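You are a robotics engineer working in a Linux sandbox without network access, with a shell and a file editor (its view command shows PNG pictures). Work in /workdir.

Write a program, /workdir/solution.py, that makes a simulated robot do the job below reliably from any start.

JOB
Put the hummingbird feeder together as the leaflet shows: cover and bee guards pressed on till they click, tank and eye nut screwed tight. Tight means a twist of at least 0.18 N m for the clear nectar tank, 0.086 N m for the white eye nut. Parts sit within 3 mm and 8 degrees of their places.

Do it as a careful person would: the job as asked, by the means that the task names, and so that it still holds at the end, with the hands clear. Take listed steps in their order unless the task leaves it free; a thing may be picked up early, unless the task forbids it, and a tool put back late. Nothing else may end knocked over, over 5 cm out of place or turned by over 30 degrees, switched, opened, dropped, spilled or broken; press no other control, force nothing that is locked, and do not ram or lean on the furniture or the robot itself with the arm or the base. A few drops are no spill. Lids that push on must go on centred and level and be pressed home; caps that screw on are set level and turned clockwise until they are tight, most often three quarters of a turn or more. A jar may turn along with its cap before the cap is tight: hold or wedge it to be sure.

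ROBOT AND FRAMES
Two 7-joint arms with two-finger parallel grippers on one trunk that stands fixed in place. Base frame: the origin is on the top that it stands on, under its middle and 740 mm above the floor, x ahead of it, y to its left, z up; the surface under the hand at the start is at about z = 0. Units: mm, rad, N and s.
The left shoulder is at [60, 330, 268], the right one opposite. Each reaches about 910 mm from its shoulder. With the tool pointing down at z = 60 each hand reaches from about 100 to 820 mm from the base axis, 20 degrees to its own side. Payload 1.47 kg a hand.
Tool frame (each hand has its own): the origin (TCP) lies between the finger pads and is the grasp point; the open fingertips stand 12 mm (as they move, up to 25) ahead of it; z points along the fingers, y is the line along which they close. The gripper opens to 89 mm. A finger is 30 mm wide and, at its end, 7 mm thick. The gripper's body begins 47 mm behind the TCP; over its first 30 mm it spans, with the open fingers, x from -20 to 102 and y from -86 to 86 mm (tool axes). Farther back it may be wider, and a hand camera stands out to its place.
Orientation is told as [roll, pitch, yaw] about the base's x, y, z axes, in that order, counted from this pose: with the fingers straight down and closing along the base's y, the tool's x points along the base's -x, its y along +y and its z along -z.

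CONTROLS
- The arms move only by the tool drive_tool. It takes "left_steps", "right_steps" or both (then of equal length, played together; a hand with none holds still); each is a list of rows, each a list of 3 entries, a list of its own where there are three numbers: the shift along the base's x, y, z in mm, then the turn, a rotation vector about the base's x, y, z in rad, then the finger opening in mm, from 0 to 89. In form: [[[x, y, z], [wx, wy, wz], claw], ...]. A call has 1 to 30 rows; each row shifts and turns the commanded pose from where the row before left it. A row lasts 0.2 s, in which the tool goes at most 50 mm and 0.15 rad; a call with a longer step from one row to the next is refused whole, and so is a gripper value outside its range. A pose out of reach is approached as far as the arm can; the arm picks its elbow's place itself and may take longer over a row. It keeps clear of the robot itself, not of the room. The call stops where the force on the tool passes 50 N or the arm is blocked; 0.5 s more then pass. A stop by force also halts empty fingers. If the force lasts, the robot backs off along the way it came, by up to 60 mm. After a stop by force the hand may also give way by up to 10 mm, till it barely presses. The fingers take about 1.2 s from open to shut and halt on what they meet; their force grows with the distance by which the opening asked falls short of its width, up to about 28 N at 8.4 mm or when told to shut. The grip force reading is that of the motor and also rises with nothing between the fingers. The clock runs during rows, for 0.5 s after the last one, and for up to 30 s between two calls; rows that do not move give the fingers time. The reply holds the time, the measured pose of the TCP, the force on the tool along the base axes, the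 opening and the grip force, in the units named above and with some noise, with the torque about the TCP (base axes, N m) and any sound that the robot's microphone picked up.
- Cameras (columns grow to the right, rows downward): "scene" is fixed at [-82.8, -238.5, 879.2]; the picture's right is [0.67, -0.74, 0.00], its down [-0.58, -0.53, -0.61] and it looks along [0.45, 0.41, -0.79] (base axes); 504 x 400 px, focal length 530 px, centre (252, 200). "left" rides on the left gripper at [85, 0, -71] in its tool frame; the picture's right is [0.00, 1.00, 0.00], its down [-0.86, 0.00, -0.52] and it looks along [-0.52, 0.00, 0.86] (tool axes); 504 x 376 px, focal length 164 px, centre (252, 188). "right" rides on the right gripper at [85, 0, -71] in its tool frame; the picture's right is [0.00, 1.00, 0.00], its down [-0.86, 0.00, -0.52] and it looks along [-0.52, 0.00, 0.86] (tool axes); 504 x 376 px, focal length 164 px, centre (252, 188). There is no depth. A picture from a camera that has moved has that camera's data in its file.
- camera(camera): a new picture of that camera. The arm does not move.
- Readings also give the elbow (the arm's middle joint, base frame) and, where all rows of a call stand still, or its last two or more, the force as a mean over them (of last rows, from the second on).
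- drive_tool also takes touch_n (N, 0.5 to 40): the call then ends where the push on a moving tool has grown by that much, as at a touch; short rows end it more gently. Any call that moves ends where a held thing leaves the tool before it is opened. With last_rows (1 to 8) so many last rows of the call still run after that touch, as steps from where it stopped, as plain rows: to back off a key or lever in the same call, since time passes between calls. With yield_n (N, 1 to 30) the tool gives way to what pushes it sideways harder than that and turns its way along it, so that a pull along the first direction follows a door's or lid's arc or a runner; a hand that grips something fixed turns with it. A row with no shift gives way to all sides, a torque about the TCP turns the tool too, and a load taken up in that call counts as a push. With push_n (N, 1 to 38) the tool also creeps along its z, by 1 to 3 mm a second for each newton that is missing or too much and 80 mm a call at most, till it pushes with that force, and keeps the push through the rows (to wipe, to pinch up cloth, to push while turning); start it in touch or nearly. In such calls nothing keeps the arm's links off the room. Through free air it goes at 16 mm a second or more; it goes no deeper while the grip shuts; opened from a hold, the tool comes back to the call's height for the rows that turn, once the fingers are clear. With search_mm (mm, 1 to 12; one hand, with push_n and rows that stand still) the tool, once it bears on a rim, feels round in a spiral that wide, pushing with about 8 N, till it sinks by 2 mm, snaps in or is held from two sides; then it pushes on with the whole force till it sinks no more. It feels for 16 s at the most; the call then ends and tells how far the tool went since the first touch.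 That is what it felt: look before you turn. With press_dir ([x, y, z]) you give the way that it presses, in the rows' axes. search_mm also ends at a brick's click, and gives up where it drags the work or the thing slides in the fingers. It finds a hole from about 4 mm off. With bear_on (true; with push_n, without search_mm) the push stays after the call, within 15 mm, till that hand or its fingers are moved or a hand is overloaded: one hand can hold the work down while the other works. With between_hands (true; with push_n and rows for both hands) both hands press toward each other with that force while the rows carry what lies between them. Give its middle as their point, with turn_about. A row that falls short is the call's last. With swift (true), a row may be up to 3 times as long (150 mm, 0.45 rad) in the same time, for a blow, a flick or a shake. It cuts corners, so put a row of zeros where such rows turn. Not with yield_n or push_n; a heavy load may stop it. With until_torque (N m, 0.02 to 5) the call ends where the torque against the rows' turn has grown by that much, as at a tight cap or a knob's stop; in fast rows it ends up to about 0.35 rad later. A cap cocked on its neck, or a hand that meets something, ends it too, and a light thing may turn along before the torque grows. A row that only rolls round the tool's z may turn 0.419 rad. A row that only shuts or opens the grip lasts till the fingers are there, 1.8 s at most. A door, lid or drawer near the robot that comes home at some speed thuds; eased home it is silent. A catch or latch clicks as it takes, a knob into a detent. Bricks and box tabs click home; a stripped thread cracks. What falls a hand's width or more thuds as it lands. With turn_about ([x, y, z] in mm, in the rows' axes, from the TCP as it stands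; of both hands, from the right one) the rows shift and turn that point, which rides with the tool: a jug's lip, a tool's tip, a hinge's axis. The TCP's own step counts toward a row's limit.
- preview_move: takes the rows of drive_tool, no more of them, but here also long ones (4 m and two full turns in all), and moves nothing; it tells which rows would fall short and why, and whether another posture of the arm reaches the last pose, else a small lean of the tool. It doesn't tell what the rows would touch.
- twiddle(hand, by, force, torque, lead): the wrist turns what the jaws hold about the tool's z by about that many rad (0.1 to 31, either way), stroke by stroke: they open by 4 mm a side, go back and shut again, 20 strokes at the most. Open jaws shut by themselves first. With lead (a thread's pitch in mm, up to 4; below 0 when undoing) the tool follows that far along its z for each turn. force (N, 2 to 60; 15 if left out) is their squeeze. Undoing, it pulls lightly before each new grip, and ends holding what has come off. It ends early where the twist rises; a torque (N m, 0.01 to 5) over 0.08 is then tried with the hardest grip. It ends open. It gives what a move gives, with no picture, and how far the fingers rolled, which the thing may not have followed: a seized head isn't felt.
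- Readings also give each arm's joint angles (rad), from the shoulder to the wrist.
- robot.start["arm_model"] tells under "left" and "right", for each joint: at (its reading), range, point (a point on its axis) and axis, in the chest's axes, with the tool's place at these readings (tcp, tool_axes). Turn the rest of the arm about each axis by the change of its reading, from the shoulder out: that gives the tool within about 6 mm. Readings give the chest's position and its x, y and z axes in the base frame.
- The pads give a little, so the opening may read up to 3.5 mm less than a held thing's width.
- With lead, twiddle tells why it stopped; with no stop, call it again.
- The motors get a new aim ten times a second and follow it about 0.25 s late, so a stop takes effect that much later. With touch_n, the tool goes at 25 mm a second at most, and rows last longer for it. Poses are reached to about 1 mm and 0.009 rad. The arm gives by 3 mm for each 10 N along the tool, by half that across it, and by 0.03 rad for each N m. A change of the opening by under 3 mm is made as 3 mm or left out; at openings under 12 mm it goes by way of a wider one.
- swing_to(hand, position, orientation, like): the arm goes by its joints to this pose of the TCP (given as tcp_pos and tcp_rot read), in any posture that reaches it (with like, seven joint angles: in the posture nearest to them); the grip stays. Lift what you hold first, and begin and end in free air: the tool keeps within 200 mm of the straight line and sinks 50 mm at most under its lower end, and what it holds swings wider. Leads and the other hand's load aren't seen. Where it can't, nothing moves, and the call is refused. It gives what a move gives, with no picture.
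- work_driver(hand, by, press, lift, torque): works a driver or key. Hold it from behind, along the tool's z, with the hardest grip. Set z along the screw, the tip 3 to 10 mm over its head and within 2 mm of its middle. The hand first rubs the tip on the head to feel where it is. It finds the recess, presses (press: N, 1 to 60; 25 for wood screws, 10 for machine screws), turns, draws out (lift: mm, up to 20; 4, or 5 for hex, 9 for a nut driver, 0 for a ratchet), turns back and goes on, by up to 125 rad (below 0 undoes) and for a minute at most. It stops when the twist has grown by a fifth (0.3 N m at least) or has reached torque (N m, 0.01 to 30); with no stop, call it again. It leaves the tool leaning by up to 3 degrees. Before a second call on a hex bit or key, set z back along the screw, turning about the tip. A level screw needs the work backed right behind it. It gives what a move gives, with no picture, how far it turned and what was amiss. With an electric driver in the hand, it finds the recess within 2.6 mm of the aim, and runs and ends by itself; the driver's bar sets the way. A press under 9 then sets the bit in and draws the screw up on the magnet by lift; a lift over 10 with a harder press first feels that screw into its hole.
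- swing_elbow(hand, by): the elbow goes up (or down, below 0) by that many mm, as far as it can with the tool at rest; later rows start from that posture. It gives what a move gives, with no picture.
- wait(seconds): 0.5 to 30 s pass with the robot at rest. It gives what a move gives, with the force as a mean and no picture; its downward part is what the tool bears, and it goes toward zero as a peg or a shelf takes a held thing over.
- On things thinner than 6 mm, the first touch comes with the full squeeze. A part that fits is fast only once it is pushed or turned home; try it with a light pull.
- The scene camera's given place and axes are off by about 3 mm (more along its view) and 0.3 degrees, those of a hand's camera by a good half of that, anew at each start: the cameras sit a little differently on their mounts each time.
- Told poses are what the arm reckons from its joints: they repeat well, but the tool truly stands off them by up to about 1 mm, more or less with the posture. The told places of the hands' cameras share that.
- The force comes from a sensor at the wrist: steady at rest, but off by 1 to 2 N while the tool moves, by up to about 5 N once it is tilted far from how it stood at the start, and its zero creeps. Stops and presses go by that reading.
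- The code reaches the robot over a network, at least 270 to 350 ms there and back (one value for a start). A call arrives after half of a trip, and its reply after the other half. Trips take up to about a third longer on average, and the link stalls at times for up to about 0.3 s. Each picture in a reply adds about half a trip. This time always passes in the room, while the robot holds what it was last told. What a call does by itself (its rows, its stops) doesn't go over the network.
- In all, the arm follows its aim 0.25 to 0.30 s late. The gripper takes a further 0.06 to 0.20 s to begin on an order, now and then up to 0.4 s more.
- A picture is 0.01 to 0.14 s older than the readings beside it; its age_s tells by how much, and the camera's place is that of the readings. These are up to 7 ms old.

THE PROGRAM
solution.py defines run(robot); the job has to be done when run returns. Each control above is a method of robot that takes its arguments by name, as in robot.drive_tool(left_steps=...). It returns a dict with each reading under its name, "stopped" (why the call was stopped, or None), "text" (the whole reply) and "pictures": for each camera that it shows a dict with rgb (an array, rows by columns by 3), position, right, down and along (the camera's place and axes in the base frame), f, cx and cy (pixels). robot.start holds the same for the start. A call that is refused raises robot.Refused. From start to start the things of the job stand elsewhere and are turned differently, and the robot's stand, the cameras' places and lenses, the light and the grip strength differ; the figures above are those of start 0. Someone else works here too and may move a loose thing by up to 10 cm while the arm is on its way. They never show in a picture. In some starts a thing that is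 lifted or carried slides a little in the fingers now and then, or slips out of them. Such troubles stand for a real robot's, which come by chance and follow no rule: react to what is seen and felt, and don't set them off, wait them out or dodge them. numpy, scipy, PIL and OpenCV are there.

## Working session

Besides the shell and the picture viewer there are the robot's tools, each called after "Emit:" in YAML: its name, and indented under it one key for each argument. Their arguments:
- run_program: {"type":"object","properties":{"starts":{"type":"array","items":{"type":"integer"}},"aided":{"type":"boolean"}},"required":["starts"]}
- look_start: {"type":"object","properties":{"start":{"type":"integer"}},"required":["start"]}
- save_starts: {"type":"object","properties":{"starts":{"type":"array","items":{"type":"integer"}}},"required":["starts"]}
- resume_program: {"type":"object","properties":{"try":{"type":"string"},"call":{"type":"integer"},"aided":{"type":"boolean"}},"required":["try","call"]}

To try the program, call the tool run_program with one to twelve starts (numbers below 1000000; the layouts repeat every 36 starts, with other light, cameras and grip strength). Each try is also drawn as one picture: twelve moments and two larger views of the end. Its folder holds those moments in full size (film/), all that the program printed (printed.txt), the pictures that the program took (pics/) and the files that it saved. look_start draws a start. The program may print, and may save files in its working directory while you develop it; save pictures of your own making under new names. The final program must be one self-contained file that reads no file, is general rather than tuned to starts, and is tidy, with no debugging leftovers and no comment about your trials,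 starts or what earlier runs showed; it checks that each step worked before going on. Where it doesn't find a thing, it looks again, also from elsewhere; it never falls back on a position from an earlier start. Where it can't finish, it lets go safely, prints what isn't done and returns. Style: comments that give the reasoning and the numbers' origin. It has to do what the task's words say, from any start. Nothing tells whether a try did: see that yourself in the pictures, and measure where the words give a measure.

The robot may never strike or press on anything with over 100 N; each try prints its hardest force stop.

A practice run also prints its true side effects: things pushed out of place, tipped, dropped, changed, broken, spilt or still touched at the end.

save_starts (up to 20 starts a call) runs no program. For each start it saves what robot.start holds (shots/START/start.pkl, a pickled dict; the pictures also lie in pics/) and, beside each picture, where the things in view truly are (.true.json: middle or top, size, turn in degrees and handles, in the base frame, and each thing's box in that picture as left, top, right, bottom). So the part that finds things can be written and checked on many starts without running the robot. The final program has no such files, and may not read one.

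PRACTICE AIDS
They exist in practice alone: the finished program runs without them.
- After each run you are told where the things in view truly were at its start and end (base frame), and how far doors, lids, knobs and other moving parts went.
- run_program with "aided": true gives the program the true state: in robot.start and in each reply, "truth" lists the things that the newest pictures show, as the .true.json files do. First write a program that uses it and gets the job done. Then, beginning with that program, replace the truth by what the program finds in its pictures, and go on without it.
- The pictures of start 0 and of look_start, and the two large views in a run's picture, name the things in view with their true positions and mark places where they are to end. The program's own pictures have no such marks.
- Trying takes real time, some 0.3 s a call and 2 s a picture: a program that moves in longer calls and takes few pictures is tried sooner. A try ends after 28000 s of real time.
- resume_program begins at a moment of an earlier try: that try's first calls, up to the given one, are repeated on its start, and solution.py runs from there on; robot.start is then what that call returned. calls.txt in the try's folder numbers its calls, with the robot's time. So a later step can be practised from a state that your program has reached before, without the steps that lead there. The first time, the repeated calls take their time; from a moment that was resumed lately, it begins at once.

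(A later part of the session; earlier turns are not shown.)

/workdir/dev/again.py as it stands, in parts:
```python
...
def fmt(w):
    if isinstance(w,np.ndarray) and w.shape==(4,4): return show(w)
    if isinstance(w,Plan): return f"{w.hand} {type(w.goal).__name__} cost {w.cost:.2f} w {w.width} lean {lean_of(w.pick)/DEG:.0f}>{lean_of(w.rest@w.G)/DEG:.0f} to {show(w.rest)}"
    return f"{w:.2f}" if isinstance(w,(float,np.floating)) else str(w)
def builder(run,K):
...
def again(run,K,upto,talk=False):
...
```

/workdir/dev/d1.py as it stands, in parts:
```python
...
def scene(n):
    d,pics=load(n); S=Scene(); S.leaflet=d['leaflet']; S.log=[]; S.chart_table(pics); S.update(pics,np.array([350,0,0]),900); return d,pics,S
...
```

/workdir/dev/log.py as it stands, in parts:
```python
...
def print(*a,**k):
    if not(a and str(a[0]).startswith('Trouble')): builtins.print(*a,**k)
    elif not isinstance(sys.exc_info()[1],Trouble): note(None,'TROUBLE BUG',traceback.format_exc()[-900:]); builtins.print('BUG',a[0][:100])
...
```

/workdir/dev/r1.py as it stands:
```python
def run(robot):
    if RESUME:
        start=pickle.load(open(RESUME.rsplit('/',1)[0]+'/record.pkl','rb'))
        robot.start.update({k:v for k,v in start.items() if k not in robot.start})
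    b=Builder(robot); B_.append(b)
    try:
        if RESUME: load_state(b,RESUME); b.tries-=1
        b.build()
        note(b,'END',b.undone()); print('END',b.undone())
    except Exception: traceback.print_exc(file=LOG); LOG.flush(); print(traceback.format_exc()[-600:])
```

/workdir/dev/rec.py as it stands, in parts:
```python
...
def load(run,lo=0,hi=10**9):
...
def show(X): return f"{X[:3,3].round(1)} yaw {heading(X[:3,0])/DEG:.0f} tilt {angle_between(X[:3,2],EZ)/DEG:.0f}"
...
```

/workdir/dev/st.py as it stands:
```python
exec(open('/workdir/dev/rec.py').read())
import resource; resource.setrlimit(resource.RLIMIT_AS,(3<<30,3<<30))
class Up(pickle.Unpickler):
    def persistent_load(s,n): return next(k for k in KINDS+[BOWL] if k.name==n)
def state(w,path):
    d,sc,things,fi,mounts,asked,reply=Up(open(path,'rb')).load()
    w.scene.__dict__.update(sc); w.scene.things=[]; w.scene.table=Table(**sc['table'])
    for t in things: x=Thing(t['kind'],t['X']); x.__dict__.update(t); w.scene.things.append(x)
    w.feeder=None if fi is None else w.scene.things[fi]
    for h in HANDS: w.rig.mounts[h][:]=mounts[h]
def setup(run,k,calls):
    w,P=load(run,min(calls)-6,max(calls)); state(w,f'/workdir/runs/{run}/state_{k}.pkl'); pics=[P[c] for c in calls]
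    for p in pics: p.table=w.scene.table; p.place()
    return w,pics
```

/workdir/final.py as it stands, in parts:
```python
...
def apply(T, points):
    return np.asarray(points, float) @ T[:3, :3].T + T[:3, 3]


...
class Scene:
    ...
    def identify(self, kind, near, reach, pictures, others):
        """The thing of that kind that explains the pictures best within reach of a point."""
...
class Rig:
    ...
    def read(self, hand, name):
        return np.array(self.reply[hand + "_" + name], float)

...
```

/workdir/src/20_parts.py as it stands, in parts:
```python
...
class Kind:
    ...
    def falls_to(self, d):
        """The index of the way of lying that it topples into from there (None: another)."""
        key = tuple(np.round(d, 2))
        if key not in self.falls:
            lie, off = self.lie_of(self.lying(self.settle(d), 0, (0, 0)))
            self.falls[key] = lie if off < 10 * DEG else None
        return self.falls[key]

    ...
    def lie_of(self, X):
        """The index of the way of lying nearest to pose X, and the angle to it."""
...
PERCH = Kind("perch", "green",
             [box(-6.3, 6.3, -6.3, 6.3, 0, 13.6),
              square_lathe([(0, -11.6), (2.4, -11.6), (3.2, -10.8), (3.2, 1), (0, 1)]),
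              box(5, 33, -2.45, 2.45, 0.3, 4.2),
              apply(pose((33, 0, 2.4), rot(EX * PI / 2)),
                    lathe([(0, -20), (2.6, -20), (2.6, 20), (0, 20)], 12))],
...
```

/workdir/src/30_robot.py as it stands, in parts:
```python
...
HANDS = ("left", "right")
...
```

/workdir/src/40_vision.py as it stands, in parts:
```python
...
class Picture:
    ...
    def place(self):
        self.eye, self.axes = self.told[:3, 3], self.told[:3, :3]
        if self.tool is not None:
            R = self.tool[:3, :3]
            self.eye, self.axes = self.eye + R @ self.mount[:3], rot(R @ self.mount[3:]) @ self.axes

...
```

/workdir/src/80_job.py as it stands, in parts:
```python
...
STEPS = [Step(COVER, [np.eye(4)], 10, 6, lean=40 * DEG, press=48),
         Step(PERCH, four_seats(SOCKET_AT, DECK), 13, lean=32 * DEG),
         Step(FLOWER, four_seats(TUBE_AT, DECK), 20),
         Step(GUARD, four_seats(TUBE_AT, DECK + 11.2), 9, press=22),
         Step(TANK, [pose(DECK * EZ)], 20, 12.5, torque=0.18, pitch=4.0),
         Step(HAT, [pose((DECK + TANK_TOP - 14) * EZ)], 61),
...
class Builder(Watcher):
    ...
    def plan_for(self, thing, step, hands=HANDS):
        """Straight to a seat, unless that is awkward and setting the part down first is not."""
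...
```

```bash
cd /workdir && cat > /tmp/q.py <<'EOF'
exec(open('/workdir/dev/again.py').read())
run='045_start54'
w,P=load(run,210,830)
for K,pairs in ((215,[(218,221),(230,232)]),(258,[(262,264)]),(281,[(325,327)]),(361,[(401,404),(449,451),(821,823)])):
    b=builder(run,K)
    for h in HANDS: w.rig.mounts[h][:]=b.rig.mounts[h]
    for pair in pairs:
        pics=[P[k] for k in pair]
        for p in pics: p.place(); p.table=b.scene.table
        near=np.array([155,-80,10.]) if K<300 else np.array([172,-138,10.])
        b.scene.things=[t for t in b.scene.things if not(t.kind is PERCH and t.seat is None)]
        t=b.scene.identify(PERCH,near,20,pics,b.scene.things)
        print(pair,show(t.X),t.kind.lie_of(t.X),round(t.rating,2))
        b.scene.things.append(t); t0=time.time()
        plan=b.plan_for(t,STEPS[1]); print('    ',fmt(plan),round(time.time()-t0,1))
        if plan:
            print('     falls to',PERCH.falls_to(-plan.rest[2,:3]),'drop',apply(plan.rest,PERCH.hull)[:,2].min().round(1), plan.G[:3,3])
EOF
python3 /tmp/q.py
```

```text
(218, 221) [143.5 -84.4   9.4] yaw 9 tilt 90 (2, 1.138474260259682) 0.44
     None 0.4
(230, 232) [143.8 -84.6   8.1] yaw 10 tilt 90 (2, 0.0023041699574212864) 0.58
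     right Spot cost 5.07 w 5.2 lean 25>54 to [409.5 -89.8  19.2] yaw 41 tilt 28 3.2
     falls to 0 drop 1.6 [ 33.   -32.63  12.57]
(262, 264) [144.4 -84.4   8.3] yaw 10 tilt 91 (2, 0.013058400186740916) 0.53
     right Spot cost 5.32 w 5.2 lean 26>54 to [409.5 -89.8  19.2] yaw 41 tilt 28 2.9
     falls to 0 drop 1.6 [ 33.   -32.63  12.57]
(325, 327) [156.3 -74.    6.4] yaw 164 tilt 90 (6, 0.007834844849776222) 0.69
     right Spot cost 5.78 w 40.0 lean 30>50 to [423.7 -66.2  11.8] yaw -105 tilt 10 2.7
     falls to 0 drop 0.0 [45.03  0.    9.34]
(401, 404) [ 174.4 -137.5    6.3] yaw 126 tilt 90 (6, 0.003108761056910464) 0.62
     left Spot cost 5.65 w 40.0 lean 30>42 to [410.3 -89.7  11.8] yaw 45 tilt 18 2.5
     falls to 0 drop -0.0 [45.03  0.    9.34]
(449, 451) [ 174.3 -137.2    6.4] yaw 110 tilt 90 (6, 0.006387412928791485) 0.7
     left Spot cost 5.65 w 40.0 lean 30>42 to [410.3 -89.7  11.8] yaw 45 tilt 18 2.5
     falls to 0 drop -0.0 [45.03  0.    9.34]
(821, 823) [ 174.  -136.9    6.3] yaw -110 tilt 90 (6, 0.002119044899365812) 0.8
     left Spot cost 5.64 w 40.0 lean 30>42 to [410.3 -89.7  11.8] yaw 45 tilt 18 2.4
     falls to 0 drop -0.0 [45.03  0.    9.34]
```

```bash
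cd /workdir && ls && wc -l src/* && cat mk.sh && cat dev/all.sh && ls runs | tail -20
```

```text
__pycache__
dev
final.py
mk.sh
mont.py
pics
runs
shots
solution.py
src
src_c5
start0
v
    13 src/00_head.txt
   195 src/10_geom.py
   201 src/20_parts.py
   225 src/30_robot.py
   387 src/40_vision.py
   279 src/45_scene.py
   104 src/50_rig.py
   464 src/60_plan.py
   172 src/70_move.py
   249 src/75_look.py
   736 src/80_job.py
     7 src/90_run.py
  3032 total
#!/bin/sh
# ./mk.sh [runs/NNN_startS/state_CALL.pkl]   (dev build with logging)
cd /workdir && (cat src/[1-8]*.py dev/log.py; if [ -n "$1" ]; then echo "RESUME='/workdir/$1'"; else echo "RESUME=None"; fi; cat dev/r1.py) > solution.py && python3 -m py_compile solution.py
#!/bin/sh
# dev/all.sh SEED layouts...   -> /tmp/sim/all_SEED.txt
cd /workdir; s=$1; shift; : > /tmp/sim/all_$s.txt
echo "$@" | tr ' ' '\n' | xargs -P ${PAR:-2} -I{} sh -c "timeout 1500 python3 dev/sim.py {} $s 2>&1 | grep -v ^Trouble | tail -4 | cut -c1-420 >> /tmp/sim/all_$s.txt"
042_start46
042_start47
043_start36
043_start37
043_start40
043_start49
043_start50
043_start51
044_start52
044_start54
044_start55
044_start56
044_start57
044_start58
045_start54
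045_start59
045_start60
045_start61
045_start62
045_start63
```

```bash
cd /workdir && nproc && cat src/00_head.txt src/10_geom.py src/20_parts.py
```

```text
2
"""Puts the hummingbird feeder together in the leaflet's order: cover, perches, flowers, bee
guards, tank, rain hat, ant moat, eye nut.

The hand cameras chart the table, and models of the parts are fitted to the pictures. Each part
is measured again from close by just before it is taken, and again in the hand. One that lies the
wrong way, or out of reach of the hand at the feeder, is first set down better. Holes are found by
touch, clicks by ear, and the twist of the screwed parts is read from the wrist's sensor. After
each part a look checks its seat; what has slipped, fallen or been moved is looked for anew.

The parts' and the robot's sizes were measured in pictures. Costs only rank the choices: about
1 for an easy grasp, 3.5 for taking a part once more.
"""

import copy
import itertools
import math
import re

import cv2
import numpy as np
from scipy.spatial import ConvexHull, cKDTree
from scipy.spatial.transform import Rotation

# ======================================================================================
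# Geometry. A pose is a 4 x 4 matrix; lengths are in mm and angles in rad.
# ======================================================================================

PI = math.pi
DEG = PI / 180
EX, EY, EZ = np.eye(3)
DOWN = np.diag([-1.0, 1.0, -1.0])       # the tool's axes at roll = pitch = yaw = 0


def norm(v):
    return float(np.linalg.norm(v))


def unit(v):
    v = np.asarray(v, float)
    return v / max(norm(v), 1e-12)


def rot(w):
    """The matrix of the rotation vector w (Rodrigues' formula)."""
    x, y, z = (float(c) for c in w)
    a = math.sqrt(x * x + y * y + z * z)
    if a < 1e-12:
        return np.eye(3)
    k = np.array([[0, -z, y], [z, 0, -x], [-y, x, 0]]) / a
    return np.eye(3) + math.sin(a) * k + (1 - math.cos(a)) * k @ k


def rotvec(R):
    return Rotation.from_matrix(R[:3, :3]).as_rotvec()


def pose(p=(0, 0, 0), R=None):
    T = np.eye(4)
    T[:3, 3] = p
    if R is not None:
        T[:3, :3] = R
    return T


def spin(axis, angle):
    return pose(R=rot(np.asarray(axis, float) * angle))


def inv(T):
    return pose(-T[:3, :3].T @ T[:3, 3], T[:3, :3].T)


def apply(T, points):
    return np.asarray(points, float) @ T[:3, :3].T + T[:3, 3]


def shifted(T, by):
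    return pose(T[:3, 3] + by, T[:3, :3])


def turned(T, w, about):
    """T turned by the rotation vector w about a point."""
    R = rot(w)
    return pose(about + R @ (T[:3, 3] - about), R @ T[:3, :3])


def angle_between(a, b):
    return math.acos(max(-1.0, min(1.0, float(np.dot(unit(a), unit(b))))))


def align(a, b):
    """The shortest rotation vector that takes direction a to direction b."""
    axis = np.cross(a, b)
    if norm(axis) < 1e-9:
        axis = np.cross(a, EY if abs(unit(a)[1]) < 0.9 else EX)
    return unit(axis) * angle_between(a, b)


def wrap(a):
    return (a + PI) % (2 * PI) - PI


def heading(v):
    return math.atan2(v[1], v[0])


def level(a):
    """The level unit vector with heading a."""
    return np.array([math.cos(a), math.sin(a), 0.0])


def upright(X, z):
    """Pose X set level at height z."""
    return pose((X[0, 3], X[1, 3], z), rot(EZ * heading(X[:3, 0])))


def down(yaw):
    return rot(EZ * yaw) @ DOWN


# Every solid is a closed loft: an array (rings, corners, 3), each ring joined to the next.

def lathe(profile, corners):
    """The solid swept about z by a counter-clockwise outline of (radius, z) points."""
    a = np.arange(corners) * 2 * PI / corners
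    grow = 1 + (PI / corners) ** 2 / 3      # makes the polygon's mean radius the true one
    return np.array([np.c_[max(r, 0.01) * grow * np.cos(a), max(r, 0.01) * grow * np.sin(a),
                           np.full(corners, z)] for r, z in profile])


def prism(outline, z0, z1):
    """The solid over a convex counter-clockwise outline of (x, y) points."""
    outline = np.asarray(outline, float)
    core = outline.mean(0) + 1e-3 * (outline - outline.mean(0))
    return np.array([np.c_[ring, np.full(len(ring), z)]
                     for ring, z in ((core, z0), (outline, z0), (outline, z1), (core, z1))])


def rectangle(x0, x1, y0, y1):
    return np.array([(x1, y0), (x1, y1), (x0, y1), (x0, y0)], float)


def box(x0, x1, y0, y1, z0, z1):
    return prism(rectangle(x0, x1, y0, y1), z0, z1)


def square_lathe(profile):
    """As lathe, with a square section; the profile holds (half width, z)."""
    return np.array([np.c_[rectangle(-1, 1, -1, 1) * max(r, 0.01), np.full(4, z)]
                     for r, z in profile])


class Mesh:
    """The four-cornered faces of some solids, and the edges between them."""

    def __init__(self, solids):
        quads, ends, sides = [], [], []
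        for s in solids:
            ahead, beside = np.roll(s, -1, 0), np.roll(s, -1, 1)
            index = sum(map(len, quads)) + np.arange(s[..., 0].size).reshape(s.shape[:2])
            quads.append(np.stack([s, beside, np.roll(ahead, -1, 1), ahead], 2).reshape(-1, 4, 3))
            # Each edge runs counter-clockwise round the first of its two faces.
            ends += [np.stack(e, 2).reshape(-1, 2, 3) for e in ((s, beside), (ahead, s))]
            sides += [np.stack([index, np.roll(index, 1, k)], 2).reshape(-1, 2) for k in (0, 1)]
        self.quads, ends, sides = (np.concatenate(x) for x in (quads, ends, sides))
        q = self.quads
        cross = np.cross(q[:, 2] - q[:, 0], q[:, 3] - q[:, 1])
        self.areas = np.linalg.norm(cross, axis=1) / 2
        self.normals = cross / np.maximum(2 * self.areas, 1e-12)[:, None]
        # The hair-thin rings that close a solid at its axis are no edges.
        width = (np.linalg.norm(q[:, 1] - q[:, 0], axis=1)
                 + np.linalg.norm(q[:, 2] - q[:, 3], axis=1))
        self.real = width > 0.3
        keep = self.real[sides].all(1)
        self.ends, self.sides = ends[keep], sides[keep]
        self.sharp = (self.normals[self.sides[:, 0]] * self.normals[self.sides[:, 1]]).sum(1) < 0.5
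        self.corners = np.unique(q.reshape(-1, 3).round(2), axis=0)

    def cloud(self, spacing):
        """Points all over the surface, about that far apart."""
        out = []
        for q in self.quads[self.real]:
            nu = 1 + math.ceil(max(norm(q[1] - q[0]), norm(q[2] - q[3])) / spacing)
            nv = 1 + math.ceil(max(norm(q[3] - q[0]), norm(q[2] - q[1])) / spacing)
            u, v = np.linspace(0, 1, nu)[:, None, None], np.linspace(0, 1, nv)[None, :, None]
            out.append(((q[0] * (1 - u) + q[1] * u) * (1 - v)
                        + (q[3] * (1 - u) + q[2] * u) * v).reshape(-1, 3))
        out = np.concatenate(out)
        return out[np.unique(np.round(out / spacing), axis=0, return_index=True)[1]]

    def depth(self, eye, rays):
        """For each ray from the eye, the multiple of it that meets the mesh first (inf: none)."""
        q = self.quads - eye
        reach = (self.normals * q[:, 0]).sum(1)
        front = (reach < 0) & self.real
        q, reach = q[front], reach[front]
        if not len(q) or not len(rays):
            return np.full(len(rays), np.inf)
        walls = np.cross(q, np.roll(q, -1, 1)).astype(np.float32)
        r32 = rays.astype(np.float32)
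        inside = r32 @ walls[:, 0].T <= 0
        for k in (1, 2, 3):
            inside &= r32 @ walls[:, k].T <= 0
        i, j = np.nonzero(inside)
        t = reach[j] / np.minimum((rays[i] * self.normals[front][j]).sum(1), -1e-9)
        out = np.full(len(rays), np.inf)
        np.minimum.at(out, i, t)
        return out


# ======================================================================================
# The parts. Their dimensions come from fitting these shapes to close-up pictures.
# A part's z axis points up as it sits in the finished feeder.
# ======================================================================================

class Kind:
    """One kind of thing: its shape, how it can lie and where it can be gripped.

    fold: the order of its symmetry about z (0: round). lies: for each way it can lie, the
    direction in it that then points down; the first is the one it is best fitted from. grips:
    (middle, closing axis, width, how far the face reaches beyond its middle, cost), without their
    symmetric twins. creases: whether its inner edges are crisp enough to be measured. glare: the
    width of a shiny floor in it, which mirrors the room instead of showing its colour. bore: the
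    radius of a hole in its underside that looks dark.
    """

    def __init__(self, name, colour, solids, fold, weight_at, lies, grips=(), count=1,
                 creases=True, glare=0.0, bore=0.0):
        self.name, self.colour, self.fold, self.count = name, colour, fold, count
        self.solids, self.mesh, self.creases, self.glare = solids, Mesh(solids), creases, glare
        self.weight_at, self.bore = np.array(weight_at, float), bore
        corners = self.mesh.corners
        self.hull = corners[ConvexHull(corners).vertices]
        self.middle = (corners.min(0) + corners.max(0)) / 2
        if fold != 1:
            self.middle[:2] = 0
        self.radius = float(np.linalg.norm(corners - self.middle, axis=1).max())
        self.cell = self.radius / (12 if self.radius < 40 else 22)      # of its outline templates
        self.fine = self.mesh.cloud(0.7 * self.cell)
        self.cloud = self.mesh.cloud(max(2.0, self.radius / 22))        # for collision checks
        self.lies = [unit(d) for d in lies]
        self.grips, self.falls = grips, {}
        self.box = np.c_[corners.min(0), corners.max(0)].reshape(1, 6)

    def settle(self, d):
        """Set down with direction d lowest, it topples till its weight can sink no further."""
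        d, step = unit(d), 0.04
        arms = self.hull - self.weight_at
        ring = np.arange(36) * PI / 18
        while step > 1e-3:
            u = unit(np.cross(d, EY if abs(d[1]) < 0.9 else EX))
            near = d * math.cos(step) + math.sin(step) * (np.outer(np.cos(ring), u)
                                                          + np.outer(np.sin(ring), np.cross(d, u)))
            heights = (arms @ near.T).max(0)
            if heights.min() < (arms @ d).max() - 1e-3:
                d = near[heights.argmin()]
            else:
                step /= 2
        return d

    def falls_to(self, d):
        """The index of the way of lying that it topples into from there (None: another)."""
        key = tuple(np.round(d, 2))
        if key not in self.falls:
            lie, off = self.lie_of(self.lying(self.settle(d), 0, (0, 0)))
            self.falls[key] = lie if off < 10 * DEG else None
        return self.falls[key]

    def lying(self, d, yaw, xy):
        """Its pose on the table with direction d pointing down and its middle over xy."""
        R = rot(EZ * yaw) @ rot(align(d, -EZ))
        return pose(np.r_[np.asarray(xy)[:2] - (R @ self.middle)[:2], (self.hull @ d).max()], R)

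    def spins(self, steps):
        """The turns about its own z that leave it looking the same."""
        n = self.fold or steps
        return [spin(EZ, 2 * PI * k / n) for k in range(n)]

    def turn_between(self, X, Y):
        """The angle by which two of its poses differ to the eye."""
        if self.fold == 0:
            return angle_between(X[:3, 2], Y[:3, 2])
        return min(norm(rotvec(inv(X) @ Y @ S)) for S in self.spins(1))

    def lie_of(self, X):
        """The index of the way of lying nearest to pose X, and the angle to it."""
        d = -X[2, :3]
        if self.fold == 0:
            errors = [abs(angle_between(d, EZ) - angle_between(e, EZ)) for e in self.lies]
        else:
            errors = [min(angle_between(d, S[:3, :3] @ e) for S in self.spins(1))
                      for e in self.lies]
        return int(np.argmin(errors)), min(errors)


def fourfold(*solids):
    return [apply(spin(EZ, k * PI / 2), s) for k in range(4) for s in solids]


def holed(outer, inner, z0, z1):
    return np.array([np.c_[ring, np.full(len(ring), z)]
                     for ring, z in ((inner, z0), (outer, z0), (outer, z1), (inner, z1))])


def petal():
    a = np.arange(12) * PI / 6
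    return prism(np.c_[11.8 + 5.4 * np.cos(a), 6.1 * np.sin(a)], 7.8, 10.4)


def holder_block():
    ring = np.array([level(PI / 4 + k * PI / 8)[:2] for k in range(16)])
    return holed(34 * ring / np.abs(ring).max(1)[:, None], 17 * ring, 0, 22)


DECK, COLLAR_TOP, TUBE_TOP = 12.0, 30.0, 31.0       # heights on the cover
TUBE_AT, SOCKET_AT = 46.0, 75.0                     # radii on the cover
COVER_SEAT = 16.0                                   # the cover's height once it has clicked
TANK_TOP, STEM_TOP = 122.0, 170.0                   # heights on the tank, from its mouth
UPRIGHT, UPTURNED, ON_SIDE = (0, 0, -1), (0, 0, 1), (1, 0, 0)

BASIN = Kind("basin", "red",
             [lathe([(0, 0), (59, 0), (61.4, 24), (59.2, 24), (56.8, 2.5), (0, 2.5)], 48)],
             0, (0, 0, 7), [UPRIGHT], [((0, 60, 20), EY, 4.0, 0, 0)])
COVER = Kind("cover", "red",
             [lathe([(0, 0), (65.6, 0), (65.6, DECK), (21, DECK), (21, COLLAR_TOP),
                     (17.1, COLLAR_TOP), (17.1, DECK), (0, DECK)], 48)]
             + fourfold(holed(rectangle(62, 83, -8, 8),
                              rectangle(SOCKET_AT - 3.6, SOCKET_AT + 3.6, -3.6, 3.6),
                              0, DECK + 0.1),
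                        lathe([(0, 9), (4.2, 9), (4.2, 28.5), (1.7, TUBE_TOP), (0, TUBE_TOP)], 12)
                        + TUBE_AT * EX),
             4, (0, 0, 11), [UPRIGHT],
             [((0, 0, 24), level(k * PI / 8), 42.0, 0, 0) for k in range(4)])
# The cover clicked onto the basin, in the cover's frame.
BOWL = Kind("covered basin", "red", COVER.solids + [BASIN.solids[0] - COVER_SEAT * EZ],
            4, (0, 0, 0), [UPRIGHT], COVER.grips)
PERCH = Kind("perch", "green",
             [box(-6.3, 6.3, -6.3, 6.3, 0, 13.6),
              square_lathe([(0, -11.6), (2.4, -11.6), (3.2, -10.8), (3.2, 1), (0, 1)]),
              box(5, 33, -2.45, 2.45, 0.3, 4.2),
              apply(pose((33, 0, 2.4), rot(EX * PI / 2)),
                    lathe([(0, -20), (2.6, -20), (2.6, 20), (0, 20)], 12))],
             1, (8.4, 0, 4),
             [(0.355, 0, -0.935), (0.3, 0, 0.954), (-0.35, 0.937, 0), (-0.35, -0.937, 0),
              (-0.32, 0.885, -0.34), (-0.32, -0.885, -0.34), (-1, 0, 0)],
             [((0, 0, 7.5), EY, 13.0, 3, 0), ((0, 0, 10), EX, 13.0, 2, 0.6),
              ((33, 14, 2.4), EX, 5.2, 0, 1.0), ((33, -14, 2.4), EX, 5.2, 0, 1.0),
              ((33, 0, 2.4), EY, 40.0, 0, 2.5)],
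             count=4, creases=False)
# Five petals: one pad bears on a petal's tip, the other on the two petals opposite.
FLOWER = Kind("flower", "white",
              [lathe([(4.7, 0), (8.1, 0), (8.1, 11.2), (4.7, 11.2)], 20)]
              + [apply(spin(EZ, k * 2 * PI / 5), petal()) for k in range(5)],
              5, (0, 0, 7.0), [UPRIGHT, UPTURNED],
              [((1, 0, 9), EX, 32.4, 0, 0), ((0, 0, 2), EX, 16.2, 1, 0.5),
               ((1, -3, 9), level(18 * DEG), 33.4, 0, 1.5)], count=4)
GUARD = Kind("bee guard", "yellow",
             [lathe([(0, 0), (7.9, 0), (7.9, 10.7), (6.3, 10.8), (5.3, 13.5), (1.5, 15.6),
                     (0, 15.6)], 20)],
             0, (0, 0, 6), [UPRIGHT, ON_SIDE, UPTURNED],
             [((0, 0, 7), EY, 16.0, 1, 0), ((0, 0, 10), EY, 16.0, 1, 1.0)],
             count=4, creases=False, bore=4.6)
TANK = Kind("tank", "white",
            [lathe([(0, 0), (15.8, 0), (15.8, 21.6), (26.8, 35.5), (26.8, 110), (25.2, 116),
                    (20.8, 120.4), (14.8, TANK_TOP), (4, TANK_TOP), (4, STEM_TOP - 1.5),
                    (2.5, STEM_TOP), (0, STEM_TOP)], 32)],
            0, (0, 0, 70), [UPRIGHT, ON_SIDE],
            [((0, 0, z), EY, 54.0, 0, abs(z - 70) / 100) for z in (70, 90, 108)], creases=False)
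HAT = Kind("rain hat", "red",
           [lathe([(4.1, 14), (12, 14), (59, 0), (61.8, 0), (61.8, 2), (12, 17.1), (12, 30),
                   (4.1, 30)], 48)],
           0, (0, 0, 10), [UPRIGHT], [((0, 0, 27), EY, 24.0, 0, 0)])
MOAT = Kind("ant moat", "green",
            [lathe([(4.25, 0), (20, 0), (23, 20), (21.2, 20), (18.5, 2.5), (8, 2.5), (8, 22),
                    (4.25, 22)], 32)],
            0, (0, 0, 8), [UPRIGHT, UPTURNED, (0.99, 0, -0.15)],
            [((0, 0, 18), EY, 46.0, 0, 0), ((0, 0, 6), EY, 43.0, 0, 1.0)],
            glare=14.0)
NUT = Kind("eye nut", "white",
           [lathe([(3.9, 0), (11.1, 0), (11.1, 14.3), (8.7, 16.3), (0, 16.3), (0, 10),
                   (3.9, 10)], 24),
            apply(pose((0, 0, 28), rot(EX * PI / 2)),
                  lathe([(6.9, -4.1), (14.7, -4.1), (14.7, 4.1), (6.9, 4.1)], 24))],
           2, (0, 0, 17), [UPRIGHT, (0, 0.974, 0.225), (0.992, 0, -0.128)],
           [((0, 0, 36), EY, 8.2, 0, 0), ((0, 0, 28), EX, 29.4, 0.5, 0.3),
            ((0, 0, 7), EX, 22.2, 2, 0)])
PARTS = [BASIN, COVER, PERCH, FLOWER, GUARD, TANK, HAT, MOAT, NUT]

# The wooden holders and the leaflet are only in the way.
BLOCK = Kind("wooden block", "wood", [holder_block()], 4, (0, 0, 10), [UPRIGHT])
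BAR = Kind("wooden bar", "wood", [box(-135, 135, -20, 20, 0, 18)], 2, (0, 0, 9), [UPRIGHT])
KINDS = PARTS + [BLOCK, BAR]
# An A3 sheet leaning back by 30 degrees; x points from its foot to its back.
LEAFLET_FACE = pose((0, 0, 4), rot(EY * 30 * DEG))
LEAFLET = Kind("leaflet", "paper", [apply(LEAFLET_FACE, box(0, 3, -210, 210, 0, 298))],
               1, (75, 0, 130), [], creases=False)


class Thing:
    """One thing on the table. seat: its pose on the cover, once it has been fitted."""

    def __init__(self, kind, X):
        self.kind, self.X, self.seat = kind, X, None
        self.rating, self.range = 0.0, np.inf
        self.moved = False      # whether the robot has put it where it lies

    @property
    def middle(self):
        return apply(self.X, self.kind.middle)
```

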